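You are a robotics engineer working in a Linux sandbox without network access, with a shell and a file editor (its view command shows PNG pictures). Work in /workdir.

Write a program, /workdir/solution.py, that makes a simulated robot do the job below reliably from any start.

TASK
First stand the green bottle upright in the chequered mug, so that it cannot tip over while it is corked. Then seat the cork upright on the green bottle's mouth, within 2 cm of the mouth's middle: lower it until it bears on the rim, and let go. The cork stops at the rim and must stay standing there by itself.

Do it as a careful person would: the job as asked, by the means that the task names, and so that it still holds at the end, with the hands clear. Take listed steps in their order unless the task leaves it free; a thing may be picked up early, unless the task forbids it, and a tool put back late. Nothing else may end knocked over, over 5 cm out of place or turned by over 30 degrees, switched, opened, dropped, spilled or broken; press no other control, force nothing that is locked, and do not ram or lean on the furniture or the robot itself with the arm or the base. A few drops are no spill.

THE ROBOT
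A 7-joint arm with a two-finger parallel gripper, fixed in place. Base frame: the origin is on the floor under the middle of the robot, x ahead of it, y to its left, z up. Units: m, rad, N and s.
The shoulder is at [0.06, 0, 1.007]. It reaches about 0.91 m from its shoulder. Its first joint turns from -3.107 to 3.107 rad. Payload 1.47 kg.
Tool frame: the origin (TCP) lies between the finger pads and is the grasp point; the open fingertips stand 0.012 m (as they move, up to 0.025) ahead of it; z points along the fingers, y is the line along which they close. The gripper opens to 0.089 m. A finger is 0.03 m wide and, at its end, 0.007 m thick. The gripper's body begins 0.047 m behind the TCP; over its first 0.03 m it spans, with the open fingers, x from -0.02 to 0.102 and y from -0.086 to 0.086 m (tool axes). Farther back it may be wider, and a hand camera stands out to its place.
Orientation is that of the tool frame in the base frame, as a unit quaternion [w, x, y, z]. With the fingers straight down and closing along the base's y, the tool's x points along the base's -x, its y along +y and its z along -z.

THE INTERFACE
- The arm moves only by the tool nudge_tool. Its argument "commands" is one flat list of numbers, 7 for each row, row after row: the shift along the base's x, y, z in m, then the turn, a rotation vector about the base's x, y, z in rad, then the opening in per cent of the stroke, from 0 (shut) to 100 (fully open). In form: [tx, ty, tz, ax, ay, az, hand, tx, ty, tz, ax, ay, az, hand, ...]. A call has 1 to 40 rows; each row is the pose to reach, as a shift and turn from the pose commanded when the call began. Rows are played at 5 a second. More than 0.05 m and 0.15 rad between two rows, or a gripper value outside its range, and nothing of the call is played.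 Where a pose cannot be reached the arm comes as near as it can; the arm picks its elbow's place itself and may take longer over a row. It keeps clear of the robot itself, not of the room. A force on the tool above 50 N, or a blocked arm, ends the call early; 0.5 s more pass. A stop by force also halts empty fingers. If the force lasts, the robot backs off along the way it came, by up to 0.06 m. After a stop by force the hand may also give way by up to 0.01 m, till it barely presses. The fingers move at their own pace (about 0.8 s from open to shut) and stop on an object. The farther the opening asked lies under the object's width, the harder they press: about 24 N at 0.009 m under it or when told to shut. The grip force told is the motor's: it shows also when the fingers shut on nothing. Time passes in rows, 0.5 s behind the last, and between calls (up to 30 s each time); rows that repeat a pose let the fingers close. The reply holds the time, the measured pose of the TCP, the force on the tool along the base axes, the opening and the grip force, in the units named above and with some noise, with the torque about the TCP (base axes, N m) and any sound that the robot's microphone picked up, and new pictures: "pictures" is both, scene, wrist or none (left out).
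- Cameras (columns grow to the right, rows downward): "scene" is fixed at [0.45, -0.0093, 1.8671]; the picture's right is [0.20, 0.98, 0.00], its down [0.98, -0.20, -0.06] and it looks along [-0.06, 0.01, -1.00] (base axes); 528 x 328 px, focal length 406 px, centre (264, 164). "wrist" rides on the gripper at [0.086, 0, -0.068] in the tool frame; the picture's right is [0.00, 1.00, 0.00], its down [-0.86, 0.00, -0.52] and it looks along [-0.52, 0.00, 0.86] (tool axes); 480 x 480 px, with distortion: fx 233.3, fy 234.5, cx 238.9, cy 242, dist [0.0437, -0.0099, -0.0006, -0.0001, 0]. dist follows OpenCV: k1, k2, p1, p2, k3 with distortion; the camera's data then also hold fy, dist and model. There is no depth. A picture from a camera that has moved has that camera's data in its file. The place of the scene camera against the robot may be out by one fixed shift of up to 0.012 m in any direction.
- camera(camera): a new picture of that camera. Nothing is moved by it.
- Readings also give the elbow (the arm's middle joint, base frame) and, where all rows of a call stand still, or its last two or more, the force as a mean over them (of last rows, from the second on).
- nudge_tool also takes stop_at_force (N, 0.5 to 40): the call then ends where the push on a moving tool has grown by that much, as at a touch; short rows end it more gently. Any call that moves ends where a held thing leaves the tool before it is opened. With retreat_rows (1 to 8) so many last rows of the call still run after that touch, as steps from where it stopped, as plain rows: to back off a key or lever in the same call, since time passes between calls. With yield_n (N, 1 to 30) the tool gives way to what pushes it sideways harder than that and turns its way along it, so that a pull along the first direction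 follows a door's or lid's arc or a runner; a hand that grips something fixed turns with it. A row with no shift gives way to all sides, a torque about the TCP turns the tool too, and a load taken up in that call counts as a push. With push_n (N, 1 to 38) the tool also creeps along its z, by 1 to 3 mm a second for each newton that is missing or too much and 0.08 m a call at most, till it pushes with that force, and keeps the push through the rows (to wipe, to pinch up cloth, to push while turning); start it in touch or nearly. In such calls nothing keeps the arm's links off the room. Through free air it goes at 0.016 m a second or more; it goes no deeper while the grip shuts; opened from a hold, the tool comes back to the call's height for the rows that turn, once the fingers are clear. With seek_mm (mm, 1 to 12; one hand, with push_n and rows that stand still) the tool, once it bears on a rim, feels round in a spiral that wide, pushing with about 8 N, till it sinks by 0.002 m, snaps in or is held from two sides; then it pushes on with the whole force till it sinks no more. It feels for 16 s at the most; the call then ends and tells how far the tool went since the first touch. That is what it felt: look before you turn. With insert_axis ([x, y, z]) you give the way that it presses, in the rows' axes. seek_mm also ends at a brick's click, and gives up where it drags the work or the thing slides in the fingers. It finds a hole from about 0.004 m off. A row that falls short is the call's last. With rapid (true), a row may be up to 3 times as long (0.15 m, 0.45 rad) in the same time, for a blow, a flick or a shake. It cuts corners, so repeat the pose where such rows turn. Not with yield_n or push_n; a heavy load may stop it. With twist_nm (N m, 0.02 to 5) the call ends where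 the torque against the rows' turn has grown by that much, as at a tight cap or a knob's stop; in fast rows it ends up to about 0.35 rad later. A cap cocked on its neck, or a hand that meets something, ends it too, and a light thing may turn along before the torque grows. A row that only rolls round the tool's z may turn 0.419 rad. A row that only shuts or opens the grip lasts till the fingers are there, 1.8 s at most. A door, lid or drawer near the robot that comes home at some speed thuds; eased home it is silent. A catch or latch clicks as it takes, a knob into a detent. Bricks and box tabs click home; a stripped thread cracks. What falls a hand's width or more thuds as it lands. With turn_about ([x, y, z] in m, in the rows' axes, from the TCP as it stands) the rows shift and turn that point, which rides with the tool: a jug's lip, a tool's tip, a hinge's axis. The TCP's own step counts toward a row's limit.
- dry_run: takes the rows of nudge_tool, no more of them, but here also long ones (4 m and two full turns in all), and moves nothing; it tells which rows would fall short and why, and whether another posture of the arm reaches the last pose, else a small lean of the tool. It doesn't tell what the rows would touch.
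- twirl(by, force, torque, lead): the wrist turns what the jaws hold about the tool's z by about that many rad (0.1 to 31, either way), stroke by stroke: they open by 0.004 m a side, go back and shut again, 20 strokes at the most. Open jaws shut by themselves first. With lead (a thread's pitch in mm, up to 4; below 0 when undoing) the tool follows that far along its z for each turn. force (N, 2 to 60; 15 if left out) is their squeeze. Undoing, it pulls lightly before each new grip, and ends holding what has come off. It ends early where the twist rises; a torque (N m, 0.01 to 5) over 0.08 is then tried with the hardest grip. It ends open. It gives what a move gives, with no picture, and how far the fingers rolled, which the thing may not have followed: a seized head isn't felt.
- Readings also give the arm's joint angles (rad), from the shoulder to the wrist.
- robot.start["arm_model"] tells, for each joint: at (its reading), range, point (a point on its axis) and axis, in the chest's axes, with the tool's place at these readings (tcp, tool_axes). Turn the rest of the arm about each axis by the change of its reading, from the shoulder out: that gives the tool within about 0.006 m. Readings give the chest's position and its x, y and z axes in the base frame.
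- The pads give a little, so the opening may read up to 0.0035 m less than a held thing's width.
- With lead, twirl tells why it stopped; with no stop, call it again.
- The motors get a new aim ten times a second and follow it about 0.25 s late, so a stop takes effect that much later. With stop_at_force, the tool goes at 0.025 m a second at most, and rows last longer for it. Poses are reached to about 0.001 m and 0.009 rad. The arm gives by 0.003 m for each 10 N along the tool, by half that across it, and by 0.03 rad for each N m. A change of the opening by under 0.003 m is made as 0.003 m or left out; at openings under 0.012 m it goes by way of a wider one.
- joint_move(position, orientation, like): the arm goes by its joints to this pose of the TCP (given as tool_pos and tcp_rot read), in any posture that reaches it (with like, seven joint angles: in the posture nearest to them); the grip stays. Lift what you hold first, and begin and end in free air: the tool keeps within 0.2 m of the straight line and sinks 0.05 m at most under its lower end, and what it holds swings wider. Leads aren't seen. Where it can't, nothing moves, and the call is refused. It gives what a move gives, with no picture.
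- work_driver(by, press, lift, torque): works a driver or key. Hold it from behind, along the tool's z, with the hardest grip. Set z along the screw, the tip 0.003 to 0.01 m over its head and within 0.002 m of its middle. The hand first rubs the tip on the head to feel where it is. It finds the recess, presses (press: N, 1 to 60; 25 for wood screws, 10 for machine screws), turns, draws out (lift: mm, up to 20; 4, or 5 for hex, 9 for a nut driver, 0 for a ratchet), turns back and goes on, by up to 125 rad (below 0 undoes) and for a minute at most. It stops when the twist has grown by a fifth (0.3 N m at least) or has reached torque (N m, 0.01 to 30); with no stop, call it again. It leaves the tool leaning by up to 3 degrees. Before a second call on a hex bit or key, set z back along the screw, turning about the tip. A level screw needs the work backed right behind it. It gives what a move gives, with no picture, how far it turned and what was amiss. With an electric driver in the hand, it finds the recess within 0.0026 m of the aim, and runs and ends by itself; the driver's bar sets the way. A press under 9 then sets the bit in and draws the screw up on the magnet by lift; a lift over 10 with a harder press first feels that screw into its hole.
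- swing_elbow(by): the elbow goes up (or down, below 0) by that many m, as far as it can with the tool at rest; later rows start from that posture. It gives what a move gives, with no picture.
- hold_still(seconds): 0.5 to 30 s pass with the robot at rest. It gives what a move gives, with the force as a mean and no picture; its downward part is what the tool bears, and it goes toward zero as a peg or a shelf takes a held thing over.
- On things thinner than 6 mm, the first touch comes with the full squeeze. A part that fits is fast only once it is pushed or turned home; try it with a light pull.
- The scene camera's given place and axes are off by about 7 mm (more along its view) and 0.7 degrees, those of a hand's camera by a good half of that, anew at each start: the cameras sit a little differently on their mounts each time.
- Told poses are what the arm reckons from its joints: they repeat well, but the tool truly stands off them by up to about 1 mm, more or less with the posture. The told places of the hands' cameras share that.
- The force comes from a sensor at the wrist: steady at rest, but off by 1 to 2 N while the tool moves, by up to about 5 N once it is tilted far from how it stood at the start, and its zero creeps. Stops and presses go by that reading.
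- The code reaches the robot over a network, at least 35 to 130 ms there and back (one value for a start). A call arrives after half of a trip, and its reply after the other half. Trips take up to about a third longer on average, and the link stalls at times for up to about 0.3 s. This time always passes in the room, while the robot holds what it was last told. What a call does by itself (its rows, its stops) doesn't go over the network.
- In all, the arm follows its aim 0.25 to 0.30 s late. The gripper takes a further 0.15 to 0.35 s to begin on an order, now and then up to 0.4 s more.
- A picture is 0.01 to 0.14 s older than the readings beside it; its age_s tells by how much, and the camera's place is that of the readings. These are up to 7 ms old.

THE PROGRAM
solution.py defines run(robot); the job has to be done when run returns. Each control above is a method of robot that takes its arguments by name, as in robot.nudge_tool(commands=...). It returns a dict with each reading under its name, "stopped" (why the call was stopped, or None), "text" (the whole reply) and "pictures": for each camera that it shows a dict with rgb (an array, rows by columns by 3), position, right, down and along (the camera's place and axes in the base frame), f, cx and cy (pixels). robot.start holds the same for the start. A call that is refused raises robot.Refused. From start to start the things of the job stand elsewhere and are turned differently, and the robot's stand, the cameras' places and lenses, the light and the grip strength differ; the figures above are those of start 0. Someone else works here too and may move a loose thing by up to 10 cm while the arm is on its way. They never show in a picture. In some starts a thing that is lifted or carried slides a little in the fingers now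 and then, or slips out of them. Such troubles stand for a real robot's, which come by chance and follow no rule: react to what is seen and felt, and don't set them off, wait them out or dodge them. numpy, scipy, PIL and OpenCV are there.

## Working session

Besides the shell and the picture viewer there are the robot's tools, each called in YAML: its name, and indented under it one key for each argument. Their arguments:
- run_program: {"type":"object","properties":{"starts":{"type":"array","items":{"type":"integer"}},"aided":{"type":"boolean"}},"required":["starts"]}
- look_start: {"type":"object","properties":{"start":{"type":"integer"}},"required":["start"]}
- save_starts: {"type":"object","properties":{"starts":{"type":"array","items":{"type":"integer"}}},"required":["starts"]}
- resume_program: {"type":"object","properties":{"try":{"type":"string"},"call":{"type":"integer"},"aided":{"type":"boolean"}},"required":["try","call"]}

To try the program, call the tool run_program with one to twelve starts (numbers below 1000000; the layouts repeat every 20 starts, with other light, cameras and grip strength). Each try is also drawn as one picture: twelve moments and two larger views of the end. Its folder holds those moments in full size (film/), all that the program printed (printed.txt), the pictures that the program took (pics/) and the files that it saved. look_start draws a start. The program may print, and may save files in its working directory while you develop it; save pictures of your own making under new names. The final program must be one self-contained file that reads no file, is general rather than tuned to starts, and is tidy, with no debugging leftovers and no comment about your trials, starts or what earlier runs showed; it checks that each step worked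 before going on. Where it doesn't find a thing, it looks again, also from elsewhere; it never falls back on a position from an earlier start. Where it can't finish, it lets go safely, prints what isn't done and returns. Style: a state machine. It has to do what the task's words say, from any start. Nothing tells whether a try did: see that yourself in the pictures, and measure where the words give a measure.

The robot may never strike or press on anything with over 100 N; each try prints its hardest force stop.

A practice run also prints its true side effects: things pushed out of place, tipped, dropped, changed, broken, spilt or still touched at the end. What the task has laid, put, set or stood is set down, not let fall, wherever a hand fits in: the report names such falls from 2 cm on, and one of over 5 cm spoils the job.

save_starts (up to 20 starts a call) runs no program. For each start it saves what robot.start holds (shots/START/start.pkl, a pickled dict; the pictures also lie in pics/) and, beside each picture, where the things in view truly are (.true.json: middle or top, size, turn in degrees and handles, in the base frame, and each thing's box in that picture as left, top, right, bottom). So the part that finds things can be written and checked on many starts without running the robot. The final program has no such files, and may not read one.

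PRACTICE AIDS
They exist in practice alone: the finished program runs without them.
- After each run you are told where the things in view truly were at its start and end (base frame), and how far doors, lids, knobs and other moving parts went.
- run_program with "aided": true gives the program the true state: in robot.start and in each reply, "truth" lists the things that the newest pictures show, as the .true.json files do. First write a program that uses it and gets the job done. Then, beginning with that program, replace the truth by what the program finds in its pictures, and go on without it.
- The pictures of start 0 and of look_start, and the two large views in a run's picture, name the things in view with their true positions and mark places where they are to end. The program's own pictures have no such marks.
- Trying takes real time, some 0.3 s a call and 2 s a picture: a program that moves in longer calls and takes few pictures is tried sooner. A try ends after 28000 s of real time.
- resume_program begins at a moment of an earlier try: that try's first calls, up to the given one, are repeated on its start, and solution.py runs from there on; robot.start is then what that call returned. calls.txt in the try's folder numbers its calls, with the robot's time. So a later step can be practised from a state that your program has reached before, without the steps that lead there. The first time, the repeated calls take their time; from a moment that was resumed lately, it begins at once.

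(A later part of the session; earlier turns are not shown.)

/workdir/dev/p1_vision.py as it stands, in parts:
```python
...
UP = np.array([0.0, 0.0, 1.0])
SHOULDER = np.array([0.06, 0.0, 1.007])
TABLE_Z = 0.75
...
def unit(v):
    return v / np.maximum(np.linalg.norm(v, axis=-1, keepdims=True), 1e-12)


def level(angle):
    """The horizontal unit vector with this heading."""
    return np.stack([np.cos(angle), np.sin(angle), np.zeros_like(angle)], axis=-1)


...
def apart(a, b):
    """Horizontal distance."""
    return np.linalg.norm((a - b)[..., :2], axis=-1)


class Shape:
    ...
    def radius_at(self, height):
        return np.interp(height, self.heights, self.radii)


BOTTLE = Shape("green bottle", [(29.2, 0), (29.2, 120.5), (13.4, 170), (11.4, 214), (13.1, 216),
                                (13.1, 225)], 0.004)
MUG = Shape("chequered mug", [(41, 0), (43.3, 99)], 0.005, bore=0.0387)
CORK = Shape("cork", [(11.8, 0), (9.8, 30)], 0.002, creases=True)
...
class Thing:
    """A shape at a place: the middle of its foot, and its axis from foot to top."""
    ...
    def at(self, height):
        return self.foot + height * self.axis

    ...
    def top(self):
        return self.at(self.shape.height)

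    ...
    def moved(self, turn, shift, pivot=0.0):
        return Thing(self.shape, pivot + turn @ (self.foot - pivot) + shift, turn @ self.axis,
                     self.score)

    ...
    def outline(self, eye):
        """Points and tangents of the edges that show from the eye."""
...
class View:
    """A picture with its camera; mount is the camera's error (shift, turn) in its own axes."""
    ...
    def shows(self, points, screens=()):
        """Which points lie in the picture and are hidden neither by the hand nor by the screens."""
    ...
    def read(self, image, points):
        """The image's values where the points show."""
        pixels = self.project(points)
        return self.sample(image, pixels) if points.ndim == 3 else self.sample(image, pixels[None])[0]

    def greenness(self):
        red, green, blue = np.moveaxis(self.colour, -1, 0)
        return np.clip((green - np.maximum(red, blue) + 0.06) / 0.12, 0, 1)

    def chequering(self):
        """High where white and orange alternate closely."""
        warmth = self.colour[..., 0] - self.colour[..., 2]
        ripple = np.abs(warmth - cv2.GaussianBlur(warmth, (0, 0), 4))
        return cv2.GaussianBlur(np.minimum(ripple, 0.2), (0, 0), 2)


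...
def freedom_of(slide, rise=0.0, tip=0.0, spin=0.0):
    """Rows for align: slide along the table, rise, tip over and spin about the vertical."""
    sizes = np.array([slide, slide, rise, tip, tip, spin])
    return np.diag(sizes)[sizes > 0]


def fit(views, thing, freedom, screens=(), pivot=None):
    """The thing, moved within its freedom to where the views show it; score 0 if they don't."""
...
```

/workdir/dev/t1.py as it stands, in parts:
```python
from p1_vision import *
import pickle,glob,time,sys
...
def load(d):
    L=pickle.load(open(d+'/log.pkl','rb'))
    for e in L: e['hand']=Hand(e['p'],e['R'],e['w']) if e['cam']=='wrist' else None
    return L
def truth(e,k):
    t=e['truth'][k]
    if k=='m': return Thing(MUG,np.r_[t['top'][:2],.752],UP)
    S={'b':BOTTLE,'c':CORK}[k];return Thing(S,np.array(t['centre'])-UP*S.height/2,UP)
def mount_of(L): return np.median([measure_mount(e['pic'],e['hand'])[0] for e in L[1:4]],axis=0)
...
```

```bash
cd /workdir/dev; cat > p2_search.py <<'E'


# ---------------------------------------------------------------- finding things

def table_grid(step):
    """The places on the table's level that lie about the robot, as a 2-D array of points."""
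    x, y = np.meshgrid(np.arange(0.22, 1.0, step), np.arange(-0.65, 0.75, step), indexing="ij")
    return np.stack([x, y, np.full_like(x, TABLE_Z)], axis=-1)


def best_places(score, grid, count):
    """The highest local maxima of a score over the grid, as (score, place)."""
    score = np.where(apart(grid, SHOULDER) < 0.95, score.reshape(grid.shape[:2]), 0)
    peak = (score == maximum_filter(score, 7)) & (score > 0)
    order = np.argsort(-score[peak])[:count]
    return list(zip(score[peak][order], grid[peak][order]))


def lying(shape, middle, heading):
    """The shape on its side on the table, its top toward the heading."""
    drop = (shape.radii[0] - shape.radii[1]) / shape.heights[1]
    axis = unit(level(heading) - drop * UP)
    foot = middle - axis * shape.height / 2
    return Thing(shape, np.array([foot[0], foot[1], TABLE_Z + shape.radii[0]]), axis)


def guess_bottle(view, fallen):
    """Places where the picture is green along the bottle's upper half, and not beside it."""
    grid = table_grid(0.012 if fallen else 0.006)
    places, green = grid.reshape(-1, 1, 3), view.greenness()
    heights = np.linspace(0.1, 0.215, 6)[:, None]
    poses = ([lying(BOTTLE, np.zeros(3), a) for a in np.radians(np.arange(0, 360, 15))] if fallen
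             else [Thing(BOTTLE, TABLE_Z * UP, UP)])
    guesses = []
    for pose in poses:
        spine = places - TABLE_Z * UP + pose.at(heights)
        side = unit(np.cross(pose.axis, spine - view.eye)) * (BOTTLE.radius_at(heights) + 0.009)
        around = np.hstack([spine + side, spine - side, spine[:, -1:] + 0.03 * pose.axis])
        score = ((view.read(green, spine) * view.shows(spine)).mean(axis=1)
                 - view.read(green, around).mean(axis=1))
        guesses += [(worth, pose.moved(np.eye(3), place - TABLE_Z * UP))
                    for worth, place in best_places(score - 0.25, grid, 3)]
    return [thing for _, thing in sorted(guesses, key=lambda guess: -guess[0])[:5]]


def mug_wall(feet, eye):
    """Points on the side of the mug that faces the eye, for each of the feet."""
    toward = eye - feet
    angles = np.arctan2(toward[:, 1], toward[:, 0])[:, None] + np.repeat([-0.6, 0, 0.6], 3)
    return feet[:, None] + MUG.radius * level(angles) + np.tile([0.03, 0.05, 0.07], 3)[:, None] * UP


def guess_mug(view, fallen):
    """Places with a bright ring at the rim's height and chequers below it."""
    grid = table_grid(0.006)
    places = grid.reshape(-1, 3)
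    bright = cv2.GaussianBlur(view.colour[..., 1], (0, 0), 1.0)
    spokes = level(np.arange(16) * np.pi / 8)
    rim = places[:, None] + MUG.height * UP
    inner, ring, outer = (view.read(bright, rim + r * spokes) for r in (0.031, 0.041, 0.051))
    score = np.clip(2 * ring - inner - outer, 0, 0.4).mean(axis=1)
    score += view.read(view.chequering(), mug_wall(places, view.eye)).mean(axis=1)
    score *= view.shows(rim[:, 0])
    return [Thing(MUG, place, UP) for _, place in best_places(score, grid, 6)]


def guess_cork(view, fallen):
    """Spots of the cork's size that differ from their surroundings on all sides."""
    grid = table_grid(0.006)
    middles = grid.reshape(-1, 1, 3) + 0.013 * UP
    side = unit(np.cross(UP, middles - view.eye))
    over = unit(np.cross(side, middles - view.eye))
    angles = np.arange(12)[:, None] * np.pi / 6
    spokes = np.cos(angles) * side + np.sin(angles) * over
    inner = view.read(view.colour, middles + 0.005 * spokes[:, ::2])
    outer = view.read(view.colour, middles + 0.023 * spokes)
    tone = inner.mean(axis=1, keepdims=True)
    score = np.sort(np.linalg.norm(outer - tone, axis=-1), axis=1)[:, :6].mean(axis=1)
    score *= is_tan(tone[:, 0]) & view.shows(middles[:, 0])
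    score /= 0.3 + np.linalg.norm(outer - outer.mean(axis=1, keepdims=True), axis=-1).mean(axis=1)
    places = [place for _, place in best_places(score, grid, 5 if fallen else 10)]
    if fallen:
        return [lying(CORK, place, a) for place in places for a in np.arange(8) * np.pi / 4]
    return [Thing(CORK, place, UP) for place in places]


def is_tan(colour):
    red, green, blue = np.moveaxis(colour, -1, 0)
    return (red - green > -0.02) & (red - green < 0.55) & (green - blue > 0.08) & (green > 4.1)


def coloured_right(view, thing):
    """Whether the thing's colours are those of its kind."""
    if thing.shape is MUG:
        wall = mug_wall(thing.foot[None], view.eye)[0]
        shown = view.shows(wall)
        overhead = apart(view.eye, thing.foot) < 0.3 * (view.eye[2] - thing.top[2])
        return (overhead or shown.sum() < 3
                or view.read(view.chequering(), wall)[shown].mean() > 0.04)
    if thing.shape is BOTTLE:
        spine = thing.at(np.linspace(0.1, 0.215, 12)[:, None])
        shown = view.shows(spine)
        return shown.any() and view.read(view.greenness(), spine)[shown].mean() > 0.4
    spine = thing.at(np.linspace(0.008, 0.022, 5)[:, None])
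    return is_tan(view.read(view.colour, spine)).mean() > 0.5


GUESSERS = {BOTTLE: guess_bottle, MUG: guess_mug, CORK: guess_cork}


def search(view, shape, fallen=False, screens=()):
    """All things of this shape that the view shows on the table, the clearest first."""
    freedom = freedom_of(0.005, spin=0.25 if fallen else 0.0)
    found = [fit([view], guess, freedom, screens) for guess in GUESSERS[shape](view, fallen)]
    found = [thing for thing in found if thing.score > 0.3 and coloured_right(view, thing)]
    return sorted(found, key=lambda thing: -thing.score)
E
cat > build.sh <<'E'
cd /workdir/dev; cat p1_vision.py p2_search.py > core.py; [ -f p3_arm.py ] && cat p3_arm.py p4_job.py >> core.py; true
E
sh build.sh; sed -i 's/from p1_vision/from core/' t1.py; cat > t2.py <<'E'
from t1 import *
from collections import defaultdict
E=defaultdict(list);t0=time.time()
for r in sorted(glob.glob('../runs/003_*')):
    L=load(r);m=mount_of(L)
    for i,e in enumerate(L):
        tag=e['tag']+('S' if e['cam']=='scene' else '')
        if tag not in('start','startS','home','mug','b_pre','c_high','c_pre','b_topS'): continue
        v=View(e['pic'],e['hand'],m if e['hand'] else np.zeros(6))
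        for k in 'bmc':
            if k not in e['truth']: continue
            t=truth(e,k)
            if k=='b' and t.foot[2]>.753: continue
            vis=v.shows(t.outline(v.eye)[0]).mean()
            F=search(v,t.shape);good=[f.score for f in F if apart(f.foot,t.foot)<.025];bad=[(f.score,f.foot) for f in F if apart(f.foot,t.foot)>=.025]
            E[k,tag].append((vis,max(good+[0]),max([b[0] for b in bad]+[0])))
            if bad and bad[0][0]>.7: print('false',r[-7:],i,tag,k,round(bad[0][0],2),np.round(bad[0][1]*1000),good[:1],round(vis,2))
for k in sorted(E):
    a=np.array(E[k]);print(k,'true',' '.join(f'{g*100:.0f}' if v>.7 else f'({g*100:.0f})' for v,g,b in a),' false max',a[:,2].max().round(2))
print(time.time()-t0)
E
python3 t2.py
```

```text
false _start0 0 startS m 0.74 [278. 230. 750.] [0.9863945578231292] 1.0
false _start0 0 startS c 0.96 [ 270. -168.  750.] [1.0] 1.0
false _start0 1 start b 0.91 [ 526. -298.  750.] [0.7837837837837838] 0.88
false _start0 1 start c 0.89 [ 595. -468.  750.] [0.7058823529411765] 1.0
false _start0 2 home c 0.85 [ 528. -266.  750.] [] 0.28
false _start0 3 mug c 0.82 [858. 427. 750.] [1.0] 1.0
false _start0 4 b_pre m 0.72 [ 672. -520.  750.] [] 0.49
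false _start0 4 b_pre c 0.81 [ 724. -535.  750.] [] 0.0
false _start0 14 b_topS c 0.96 [ 271. -168.  750.] [1.0] 1.0
false _start0 15 c_high c 0.82 [842. 390. 750.] [1.0] 1.0
false _start0 16 c_pre c 0.94 [406. 747. 750.] [1.0] 1.0
false _start1 0 startS m 0.74 [237. -64. 750.] [1.0] 1.0
false _start1 0 startS c 0.92 [839. 389. 750.] [1.0] 1.0
false _start1 1 start b 0.74 [ 765. -214.  750.] [1.0] 0.59
false _start1 1 start c 0.77 [ 722. -506.  750.] [] 1.0
false _start1 2 home c 0.91 [360.  13. 750.] [0.7549019607843137] 1.0
false _start1 3 mug c 0.87 [785. 327. 750.] [1.0] 1.0
false _start1 4 b_pre c 0.8 [ 817. -248.  750.] [] 0.0
false _start1 14 b_topS m 0.74 [1003. -118.  750.] [0.9319727891156463] 1.0
false _start1 14 b_topS c 0.96 [337. 231. 750.] [1.0] 1.0
false _start1 15 c_high c 0.84 [788. 291. 750.] [0.6990291262135923] 1.0
false _start1 16 c_pre m 0.83 [936. 380. 750.] [] 0.0
false _start1 16 c_pre c 0.81 [772. 333. 750.] [0.5247524752475248] 1.0
false start10 0 startS c 0.92 [588. -18. 750.] [1.0] 1.0
false start10 1 start m 0.82 [796. 376. 750.] [0.952054794520548] 1.0
false start10 1 start c 0.78 [ 753. -434.  750.] [1.0] 1.0
false start10 2 home c 0.79 [222. 239. 750.] [1.0] 1.0
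false start10 3 mug m 0.83 [774. 401. 750.] [0.9370629370629371] 1.0
false start10 3 mug c 0.89 [779. 376. 750.] [0.6470588235294118] 1.0
false start10 4 b_pre m 0.81 [ 752. -531.  750.] [] 0.39
false start10 4 b_pre c 0.86 [ 760. -513.  750.] [] 0.0
false start10 14 b_topS c 0.93 [ 723. -615.  750.] [1.0] 1.0
false start10 15 c_high c 0.83 [784. 341. 750.] [0.5533980582524272] 1.0
false start10 16 c_pre c 0.79 [766. 383. 750.] [0.49019607843137253] 1.0
false start11 0 startS m 0.84 [349. -61. 750.] [0.9864864864864865] 1.0
false start11 0 startS c 0.97 [491. 424. 750.] [] 1.0
false start11 1 start m 0.73 [ 741. -493.  750.] [0.9530201342281879] 1.0
false start11 1 start c 0.91 [ 566. -223.  750.] [1.0] 1.0
false start11 2 home c 1.0 [ 360. -286.  750.] [1.0] 1.0
false start11 3 mug c 0.78 [799. 455. 750.] [1.0] 1.0
false start11 4 b_pre c 0.82 [622.  78. 750.] [] 0.0
false start11 14 b_topS m 0.8 [324.   5. 750.] [] 1.0
false start11 14 b_topS c 0.97 [491. 424. 750.] [] 1.0
false start11 15 c_high c 0.83 [782. 392. 750.] [0.5242718446601942] 1.0
false _start2 0 startS m 0.74 [266. 157. 750.] [1.0] 1.0
false _start2 0 startS c 0.96 [422. 431. 750.] [1.0] 1.0
false _start2 1 start c 0.84 [642. 103. 750.] [] 0.0
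false _start2 2 home b 0.95 [ 885. -155.  750.] [1.0] 0.65
false _start2 2 home m 0.72 [ 836. -129.  750.] [0.9591836734693877] 1.0
false _start2 2 home c 0.83 [669.   9. 750.] [0.9411764705882353] 1.0
false _start2 3 mug m 0.76 [831. 409. 750.] [] 1.0
false _start2 3 mug c 0.87 [855. 378. 750.] [0.5980392156862745] 1.0
false _start2 4 b_pre c 0.79 [ 845. -133.  750.] [] 0.0
false _start3 0 startS m 0.74 [251.   2. 750.] [0.9863945578231292] 1.0
false _start3 0 startS c 0.89 [541.  82. 750.] [1.0] 1.0
false _start3 1 start c 0.88 [ 412. -250.  750.] [0.7058823529411765] 1.0
false _start3 2 home m 0.81 [726. 399. 750.] [0.9319727891156463] 1.0
false _start3 2 home c 0.85 [729. 400. 750.] [1.0] 1.0
false _start3 3 mug c 0.85 [798. 452. 750.] [0.7058823529411765] 1.0
false _start3 4 b_pre c 0.94 [ 544. -536.  750.] [] 0.0
false _start3 14 b_topS c 0.89 [578.  49. 750.] [1.0] 1.0
false _start3 15 c_high c 0.85 [778. 421. 750.] [0.8155339805825242] 1.0
false _start3 16 c_pre c 0.76 [764. 430. 750.] [1.0] 1.0
false _start4 0 startS m 0.77 [1000.  -79.  750.] [] 1.0
false _start4 0 startS c 0.95 [ 358. -260.  750.] [] 1.0
false _start4 1 start c 0.88 [779. 335. 750.] [0.912621359223301] 1.0
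false _start4 2 home m 0.87 [233. -28. 750.] [0.9178082191780822] 1.0
false _start4 2 home c 0.78 [ 772. -344.  750.] [1.0] 1.0
false _start4 3 mug m 0.8 [769. 403. 750.] [] 1.0
false _start4 4 b_pre m 0.74 [ 757. -571.  750.] [] 0.0
false _start4 4 b_pre c 0.87 [ 800. -585.  750.] [] 0.0
false _start4 14 b_topS m 0.75 [415.  92. 750.] [] 1.0
false _start4 14 b_topS c 0.94 [ 358. -260.  750.] [] 1.0
false _start4 15 c_high c 0.82 [783. 341. 750.] [0.3300970873786408] 1.0
false _start4 16 c_pre c 0.71 [316. 725. 750.] [1.0] 1.0
false _start5 0 startS m 0.77 [ 220. -202.  750.] [0.9864864864864865] 1.0
false _start5 0 startS c 0.96 [ 214. -285.  750.] [1.0] 1.0
false _start5 1 start c 0.87 [ 735. -570.  750.] [1.0] 1.0
false _start5 2 home m 0.85 [236. -24. 750.] [0.9246575342465754] 1.0
false _start5 2 home c 0.89 [726. 351. 750.] [1.0] 1.0
false _start5 3 mug m 0.81 [771. 399. 750.] [0.951048951048951] 1.0
false _start5 3 mug c 0.82 [780. 374. 750.] [1.0] 1.0
false _start5 4 b_pre m 0.79 [ 575. -493.  750.] [0.9324324324324325] 1.0
false _start5 4 b_pre c 0.85 [ 429. -253.  750.] [] 0.0
false _start5 14 b_topS m 0.73 [213. -23. 750.] [0.5405405405405406] 1.0
false _start5 14 b_topS c 0.97 [ 214. -285.  750.] [1.0] 1.0
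false _start5 15 c_high c 0.78 [342. 730. 750.] [0.5825242718446602] 1.0
false _start5 16 c_pre c 0.73 [778. 341. 750.] [0.5098039215686274] 1.0
false _start6 0 startS c 0.94 [405. -74. 750.] [1.0] 1.0
false _start6 1 start m 0.89 [792. 327. 750.] [0.9328859060402684] 1.0
false _start6 1 start c 0.82 [ 618. -552.  750.] [0.7745098039215687] 1.0
false _start6 2 home m 0.74 [299. -75. 750.] [0.9523809523809523] 1.0
false _start6 2 home c 0.91 [668.  12. 750.] [1.0] 1.0
false _start6 3 mug b 0.76 [ 868. -122.  750.] [] 0.71
false _start6 3 mug m 0.71 [827. 408. 750.] [0.8601398601398601] 1.0
false _start6 3 mug c 0.85 [849. -82. 750.] [0.6372549019607843] 1.0
false _start6 14 b_topS c 0.89 [ 398. -306.  750.] [1.0] 1.0
false _start6 15 c_high c 0.81 [836. 341. 750.] [0.39805825242718446] 1.0
false _start6 16 c_pre m 0.77 [918. 402. 750.] [] 0.0
false _start6 16 c_pre c 0.71 [836. 344. 750.] [0.6470588235294118] 1.0
false _start7 0 startS c 0.94 [598. -62. 750.] [1.0] 1.0
false _start7 1 start c 0.77 [339. 235. 750.] [1.0] 1.0
false _start7 2 home c 0.92 [782. 307. 750.] [1.0] 1.0
false _start7 3 mug m 0.82 [773. 351. 750.] [0.965034965034965] 1.0
false _start7 3 mug c 0.86 [578. -25. 750.] [1.0] 1.0
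false _start7 4 b_pre c 0.83 [ 716. -580.  750.] [] 0.0
false _start7 14 b_topS m 0.79 [510. -19. 750.] [0.9241379310344827] 1.0
false _start7 14 b_topS c 0.96 [ 593. -135.  750.] [1.0] 1.0
false _start7 15 c_high c 0.84 [319. 730. 750.] [] 1.0
false _start7 16 c_pre c 0.79 [924. 333. 750.] [1.0] 1.0
false _start8 0 startS c 0.97 [597. -19. 750.] [1.0] 1.0
false _start8 1 start m 0.74 [886. -73. 750.] [0.9591836734693877] 1.0
false _start8 1 start c 0.9 [ 574. -441.  750.] [1.0] 1.0
false _start8 2 home m 0.85 [237. -26. 750.] [0.9794520547945206] 1.0
false _start8 2 home c 0.82 [ 452. -321.  750.] [1.0] 1.0
false _start8 3 mug m 0.7 [798. 430. 750.] [1.0] 1.0
false _start8 3 mug c 0.8 [942. -75. 750.] [1.0] 1.0
false _start8 4 b_pre m 0.76 [ 619. -562.  750.] [] 0.16
false _start8 4 b_pre c 0.85 [ 446. -344.  750.] [] 0.0
false _start8 14 b_topS c 0.99 [536. 118. 750.] [1.0] 1.0
false _start8 15 c_high c 0.87 [779. 367. 750.] [1.0] 1.0
false _start8 16 c_pre c 0.73 [818. 354. 750.] [0.5294117647058824] 1.0
false _start9 0 startS m 0.82 [364.   3. 750.] [1.0] 1.0
false _start9 0 startS c 0.99 [372.  25. 750.] [0.9519230769230769] 1.0
false _start9 1 start m 0.92 [742. 322. 750.] [0.9794520547945206] 1.0
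false _start9 1 start c 0.89 [ 387. -300.  750.] [0.9117647058823529] 1.0
false _start9 2 home c 0.97 [314. 447. 750.] [1.0] 1.0
false _start9 3 mug m 0.84 [740. 370. 750.] [0.986013986013986] 1.0
false _start9 3 mug c 0.8 [524. -23. 750.] [0.5980392156862745] 1.0
false _start9 4 b_pre m 0.76 [ 532. -542.  750.] [] 0.48
false _start9 4 b_pre c 0.87 [ 610. -579.  750.] [] 0.0
false _start9 14 b_topS m 0.82 [270. -96. 750.] [] 1.0
false _start9 14 b_topS c 1.0 [512.  18. 750.] [0.9711538461538461] 1.0
false _start9 15 c_high c 0.83 [276. 718. 750.] [0.9611650485436893] 1.0
('b', 'b_pre') true 97 98 98 100 94 91 96 100 97 100 99 99  false max 0.56
('b', 'home') true (0) 100 98 74 (100) 73 (0) 78 (0) 0 (0) (0)  false max 0.95
('b', 'mug') true (0) (0) (0) (0) (0) (0) (0) (0) 0 (0) (0) (0)  false max 0.76
('b', 'start') true 78 (100) 100 87 100 90 (69) 98 100 0 91 99  false max 0.91
('b', 'startS') true 96 97 68 0 92 66 0 (0) 86 99 0 100  false max 0.64
('c', 'b_pre') true (0) (0) (0) (0) (0) (0) (0) (0) (0) (0) (0) (0)  false max 0.94
('c', 'b_topS') true 100 100 100 0 100 0 100 100 100 100 97  false max 1.0
('c', 'c_high') true 100 70 55 52 82 33 58 40 0 100 96  false max 0.87
('c', 'c_pre') true 100 52 49 100 100 100 51 65 100 53 62  false max 0.94
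('c', 'home') true (0) 75 100 100 94 100 100 100 100 100 100 100  false max 1.0
('c', 'mug') true 100 100 65 100 60 71 100 100 64 100 100 60  false max 0.89
('c', 'start') true 71 0 100 100 (0) 71 91 100 77 100 100 91  false max 0.91
('c', 'startS') true 100 100 100 0 100 100 0 100 100 100 100 95  false max 0.99
('m', 'b_pre') true (0) (0) (0) (0) (0) 91 (0) 93 (0) 90 (0) (0)  false max 0.81
('m', 'b_topS') true 0 93 100 0 92 0 54 99 92 66 0  false max 0.82
('m', 'c_high') true (0) (0) (0) (0) (0) (0) (0) (0) (0) (0) (0)  false max 0.67
('m', 'c_pre') true (0) (0) (0) (0) (0) (0) (0) (0) (0) (0) (0)  false max 0.83
('m', 'home') true 98 96 95 94 96 93 92 92 95 96 98 98  false max 0.87
('m', 'mug') true 86 93 94 98 0 99 0 95 86 97 100 99  false max 0.84
('m', 'start') true 94 97 95 95 89 93 89 93 93 92 96 98  false max 0.92
('m', 'startS') true 99 100 100 99 100 99 0 99 97 100 100 100  false max 0.84
56.81430101394653/workdir/dev/t2.py:14: RuntimeWarning: Mean of empty slice.
  vis=v.shows(t.outline(v.eye)[0]).mean()
numpy/_core/_methods.py:144: RuntimeWarning: invalid value encountered in scalar divide
  ret = ret.dtype.type(ret / rcount)
```

```bash
cd /workdir; ls; ls dev; cat dev/build.sh; cat dev/p1_vision.py
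```

```text
dev
pics
runs
shots
solution.py
start0
ba.py
build.sh
core.py
joint.py
joint2.py
kin.py
m0.png
m1.png
m2.png
m3.png
m4.png
mont.py
mounts.pkl
mounts2.pkl
mounts3.pkl
p1_vision.py
p2_search.py
probe.py
reach.py
sheet.png
sheet.py
slides.py
t1.py
t2.py
vis.py
z.png
cd /workdir/dev; cat p1_vision.py p2_search.py > core.py; [ -f p3_arm.py ] && cat p3_arm.py p4_job.py >> core.py; true
"""Stand the green bottle in the chequered mug, then seat the cork on its mouth.

Things are found by laying their outlines on the edges in the pictures. The job is a state
machine (class Job): every state checks its own result and names the state that follows.
"""
from dataclasses import dataclass

import cv2
import numpy as np
from scipy.ndimage import maximum_filter
from scipy.spatial.transform import Rotation

UP = np.array([0.0, 0.0, 1.0])
SHOULDER = np.array([0.06, 0.0, 1.007])
TABLE_Z = 0.75
MUG_FLOOR = 0.007       # the inside floor of the mug, over its foot
PAD_HALF = 0.015        # half the width of a finger
OPEN_WIDTH = 0.0887


# ---------------------------------------------------------------- geometry

def unit(v):
    return v / np.maximum(np.linalg.norm(v, axis=-1, keepdims=True), 1e-12)


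def level(angle):
    """The horizontal unit vector with this heading."""
    return np.stack([np.cos(angle), np.sin(angle), np.zeros_like(angle)], axis=-1)


def heading_of(v):
    return float(np.arctan2(v[1], v[0]))


def apart(a, b):
    """Horizontal distance."""
    return np.linalg.norm((a - b)[..., :2], axis=-1)


class Shape:
    """A solid of revolution, given as (radius, height) pairs in mm from its foot up."""

    def __init__(self, name, profile, spacing, creases=False, bore=None):
        self.name = name
        self.radii, self.heights = np.array(profile, float).T / 1000
        self.radius, self.height = self.radii.max(), self.heights[-1]
        self.spacing = spacing      # between the points of its outline
        self.creases = creases      # the edges of its end faces show against its side
        self.bore = bore            # inner radius of an open top

    def radius_at(self, height):
        return np.interp(height, self.heights, self.radii)


BOTTLE = Shape("green bottle", [(29.2, 0), (29.2, 120.5), (13.4, 170), (11.4, 214), (13.1, 216),
                                (13.1, 225)], 0.004)
MUG = Shape("chequered mug", [(41, 0), (43.3, 99)], 0.005, bore=0.0387)
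CORK = Shape("cork", [(11.8, 0), (9.8, 30)], 0.002, creases=True)


@dataclass
class Thing:
    """A shape at a place: the middle of its foot, and its axis from foot to top."""
    shape: Shape
    foot: np.ndarray
    axis: np.ndarray
    score: float = 0.0      # the share of its outline that lies on edges

    def at(self, height):
        return self.foot + height * self.axis

    @property
    def top(self):
        return self.at(self.shape.height)

    @property
    def middle(self):
        return self.at(self.shape.height / 2)

    @property
    def lean(self):
        return float(np.arccos(np.clip(self.axis[2], -1, 1)))

    def moved(self, turn, shift, pivot=0.0):
        return Thing(self.shape, pivot + turn @ (self.foot - pivot) + shift, turn @ self.axis,
                     self.score)

    def offset(self, other):
        return max(np.linalg.norm(self.foot - other.foot), np.linalg.norm(self.top - other.top))

    def covers(self, eye, points, grow=0.0, behind=False):
        """Which sight lines from the eye cut the solid before the points (or also behind them)."""
        rays = points - eye
        reach = np.linalg.norm(rays, axis=-1, keepdims=True)
        rays = rays / reach
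        span = np.hypot(self.shape.height / 2, self.shape.radius) + abs(grow)
        depth = (rays @ (self.middle - eye))[:, None] + np.linspace(-span, span, 90)
        inner = eye - self.foot + depth[..., None] * rays[:, None]
        height = inner @ self.axis
        radius = np.linalg.norm(inner - height[..., None] * self.axis, axis=-1)
        cut = ((radius < self.shape.radius_at(height) + grow)
               & (height > -grow) & (height < self.shape.height + grow))
        return (cut & (behind | (depth < reach))).any(axis=1)

    def outline(self, eye):
        """Points and tangents of the edges that show from the eye."""
        shape = self.shape
        eye_height = (eye - self.foot) @ self.axis
        radial = eye - self.at(eye_height)
        near = unit(radial)
        side = np.cross(self.axis, near)

        def outward(angle):
            return np.multiply.outer(np.cos(angle), near) + np.multiply.outer(np.sin(angle), side)

        def circle(radius, height):
            out = outward(np.arange(0, 2 * np.pi, 0.75 * shape.spacing / radius))
            return self.at(height) + radius * out, np.cross(self.axis, out), out

        parts = []
        for r0, r1, h0, h1 in zip(shape.radii, shape.radii[1:], shape.heights, shape.heights[1:]):
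            slope = (r1 - r0) / (h1 - h0)
            graze = (r0 + slope * (eye_height - h0)) / max(np.linalg.norm(radial), 1e-6)
            if abs(graze) < 1:
                rise = np.arange(shape.spacing / 2, h1 - h0, shape.spacing)[:, None]
                for out in outward(np.arccos(graze) * np.array([1, -1])):
                    way = self.axis + slope * out
                    parts.append((self.at(h0) + r0 * out + rise * way, unit(way) + 0 * rise))
        parts += [circle(shape.radii[end], shape.heights[end])[:2] for end in (0, -1)]
        points, tangents = (np.vstack(part) for part in zip(*parts))
        shown = ~self.covers(eye, points, grow=-0.0004, behind=not shape.creases)
        points, tangents = points[shown], tangents[shown]
        if shape.bore:
            ring, along, out = circle(shape.bore, shape.height)
            facing = ((eye - ring) * out).sum(axis=1) > 0
            points, tangents = np.vstack([points, ring[facing]]), np.vstack([tangents, along[facing]])
        return points, tangents


@dataclass
class Hand:
    """The tool's place, its axes (as columns) and its opening."""
    position: np.ndarray
    axes: np.ndarray
    width: float

    def to_tool(self, thing):
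        return thing.moved(self.axes.T, -self.axes.T @ self.position)

    def to_base(self, thing):
        return thing.moved(self.axes, self.position)

    def covers(self, eye, points):
        """Which points show on or close beside the fingers or the gripper's body."""
        eye = (eye - self.position) @ self.axes
        rays = (points - self.position) @ self.axes - eye
        tip = 0.013 + 0.013 * np.sqrt(max(0.0, 1 - self.width / OPEN_WIDTH))
        hidden = np.zeros(points.shape[:-1], bool)
        for x in np.linspace(-PAD_HALF, PAD_HALF, 5):
            cross = eye + rays * ((x - eye[0]) / np.minimum(rays[..., :1], -1e-9))
            beside, ahead = np.abs(cross[..., 1]) - self.width / 2, cross[..., 2]
            hidden |= (beside > -0.0015) & (beside < 0.011) & (ahead < tip)
        return hidden | (ahead < -0.04) | ((beside > 0) & (ahead < tip - 0.036))

    def finger_edges(self):
        """Points and tangents of the wide open fingers' outline, as the hand camera sees it."""
        lines = [((15, 7.1, 8), (15, 7.1, -4)), ((15, 8.1, -10), (15, 8.1, -24)),
                 ((15, 3, 10), (15, 6.5, 10)), ((11, 0, 10.9), (-11, 0, 10.9)),
                 ((-15, 0, 6), (-15, 0, -22))]
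        points, tangents = [], []
        for line in np.array(lines) / 1000 + [0, OPEN_WIDTH / 2, 0]:
            for start, end in (line, line * [1, -1, 1]):
                points.append(np.linspace(start, end, 8))
                tangents.append(np.tile(unit(end - start), (8, 1)))
        return self.position + np.vstack(points) @ self.axes.T, np.vstack(tangents) @ self.axes.T


# ---------------------------------------------------------------- pictures

class View:
    """A picture with its camera; mount is the camera's error (shift, turn) in its own axes."""

    def __init__(self, picture, hand=None, mount=np.zeros(6)):
        axes = np.column_stack([picture["right"], picture["down"], picture["along"]])
        axes = Rotation.from_matrix(axes).as_matrix()
        self.eye = np.asarray(picture["position"], float) + axes @ mount[:3]
        self.axes = axes @ Rotation.from_rotvec(mount[3:]).as_matrix()
        self.focal = np.array([picture["f"], picture.get("fy", picture["f"])])
        self.centre = np.array([picture["cx"], picture["cy"]]) - 0.5
        self.distortion = picture.get("dist", np.zeros(5))
        self.hand = hand
        self.colour = cv2.GaussianBlur(np.log(picture["rgb"].astype(np.float32) + 25), (0, 0), 0.7)

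    def project(self, points):
        local = (points - self.eye) @ self.axes
        x, y = (np.clip(local[..., k] / np.maximum(local[..., 2], 1e-3), -1.6, 1.6) for k in (0, 1))
        k1, k2, p1, p2, k3 = self.distortion
        rr = x * x + y * y
        gain = 1 + rr * (k1 + rr * (k2 + rr * k3))
        bent = [x * gain + 2 * p1 * x * y + p2 * (rr + 2 * x * x),
                y * gain + 2 * p2 * x * y + p1 * (rr + 2 * y * y)]
        return np.stack(bent, axis=-1) * self.focal + self.centre

    def shows(self, points, screens=()):
        """Which points lie in the picture and are hidden neither by the hand nor by the screens."""
        pixels = self.project(points)
        shown = ((pixels > 3) & (pixels < np.array(self.colour.shape[1::-1]) - 4)).all(axis=-1)
        if self.hand:
            shown &= ~self.hand.covers(self.eye, points)
        for screen in screens:
            shown &= ~screen.covers(self.eye, points, grow=0.002)
        return shown

    def sample(self, image, pixels):
        return cv2.remap(image, pixels.astype(np.float32), None, cv2.INTER_LINEAR,
                         borderMode=cv2.BORDER_REPLICATE)

    def read(self, image, points):
        """The image's values where the points show."""
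        pixels = self.project(points)
        return self.sample(image, pixels) if points.ndim == 3 else self.sample(image, pixels[None])[0]

    def greenness(self):
        red, green, blue = np.moveaxis(self.colour, -1, 0)
        return np.clip((green - np.maximum(red, blue) + 0.06) / 0.12, 0, 1)

    def chequering(self):
        """High where white and orange alternate closely."""
        warmth = self.colour[..., 0] - self.colour[..., 2]
        ripple = np.abs(warmth - cv2.GaussianBlur(warmth, (0, 0), 4))
        return cv2.GaussianBlur(np.minimum(ripple, 0.2), (0, 0), 2)


def align(curves, pivot, freedom):
    """The small rigid motion that lays curves best on the edges in their pictures.

    curves: (view, points, tangents) each. freedom: one row (shift, turn about the pivot) for each
    way to move, as long as the motion expected. Gives the motion and the share of points on edges.
    """
    steps = np.arange(-24, 24.1, 0.5)
    slopes, strengths = [], []
    for view, points, tangents in curves:
        pixels = view.project(points)
        along = unit(view.project(points + 1e-4 * tangents) - pixels)
        across = along[:, ::-1] * [1, -1]
        moves = freedom[:, None, :3] + np.cross(freedom[:, None, 3:], points - pivot)
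        slopes.append(((view.project(points + 0.01 * moves) - pixels) * across).sum(-1).T * 100)
        line = pixels[:, None] + steps[:, None] * across[:, None]
        colour = sum(view.sample(view.colour, line + k * along[:, None]) for k in (-1.5, 0, 1.5)) / 3
        strengths.append(2 * np.linalg.norm(np.gradient(colour, axis=1), axis=-1))
    slope, strength = np.vstack(slopes), np.vstack(strengths)
    merit = strength / (strength + 0.06)
    rows = np.arange(len(slope))

    def pick(table, offsets):
        return table[rows, np.clip(np.rint((offsets - steps[0]) * 2).astype(int), 0, len(steps) - 1)]

    def worth(tries):
        return pick(merit, tries @ slope.T).sum(axis=1) - 0.5 * (tries ** 2).sum(axis=1)

    tries = np.random.default_rng(0).normal(size=(600 * len(freedom), len(freedom)))
    tries[0] = 0
    tries = tries[np.argsort(-worth(tries))[:12]]
    for blur in (2.0, 1.5, 1.0, 1.0, 1.0):
        offsets = tries @ slope.T
        pull = strength ** 3 * np.exp(-0.5 * ((steps - offsets[..., None]) / blur) ** 2) + 1e-30
        edges = (pull * steps).sum(axis=-1) / pull.sum(axis=-1)
        weight = 2 * pick(merit, edges) ** 2 / (1 + ((edges - offsets) / blur) ** 2)
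        normal = np.einsum("tn,ni,nj->tij", weight, slope, slope) + np.eye(len(freedom))
        tries = np.linalg.solve(normal, ((weight * edges) @ slope)[..., None])[..., 0]
    best = tries[np.argmax(worth(tries))]
    offsets = slope @ best
    on = np.max([pick(strength, offsets + k) for k in (-1, -0.5, 0, 0.5, 1)], axis=0)
    off = np.min([pick(strength, offsets + k) for k in (-3.5, 3.5)], axis=0)
    return best @ freedom, float(np.mean((on > 0.03) & (on > 2 * off)))


def measure_mount(picture, hand):
    """The hand camera's mounting error, from where the open fingers show, and how well they fit."""
    mount, spread = np.zeros(6), np.array([0.004, 0.004, 0.006, 0.005, 0.005, 0.005])
    for share in (1.0, 0.4, 0.2):
        view = View(picture, hand, mount)
        axes = np.kron(np.eye(2), view.axes)
        motion, score = align([(view, *hand.finger_edges())], view.eye, (axes * spread * share).T)
        mount = mount - motion @ axes
    return mount, score


def freedom_of(slide, rise=0.0, tip=0.0, spin=0.0):
    """Rows for align: slide along the table, rise, tip over and spin about the vertical."""
    sizes = np.array([slide, slide, rise, tip, tip, spin])
    return np.diag(sizes)[sizes > 0]


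def fit(views, thing, freedom, screens=(), pivot=None):
    """The thing, moved within its freedom to where the views show it; score 0 if they don't."""
    pivot = thing.middle if pivot is None else pivot
    for share in (1.0, 0.3):
        curves = []
        for view in views:
            points, tangents = thing.outline(view.eye)
            shown = view.shows(points, screens)
            if shown.sum() >= max(12, 0.15 * len(points)):
                curves.append((view, points[shown], tangents[shown]))
        if not curves:
            return Thing(thing.shape, thing.foot, thing.axis)
        motion, score = align(curves, pivot, freedom * share)
        thing = thing.moved(Rotation.from_rotvec(motion[3:]).as_matrix(), motion[:3], pivot)
        thing.score = score
    return thing
```

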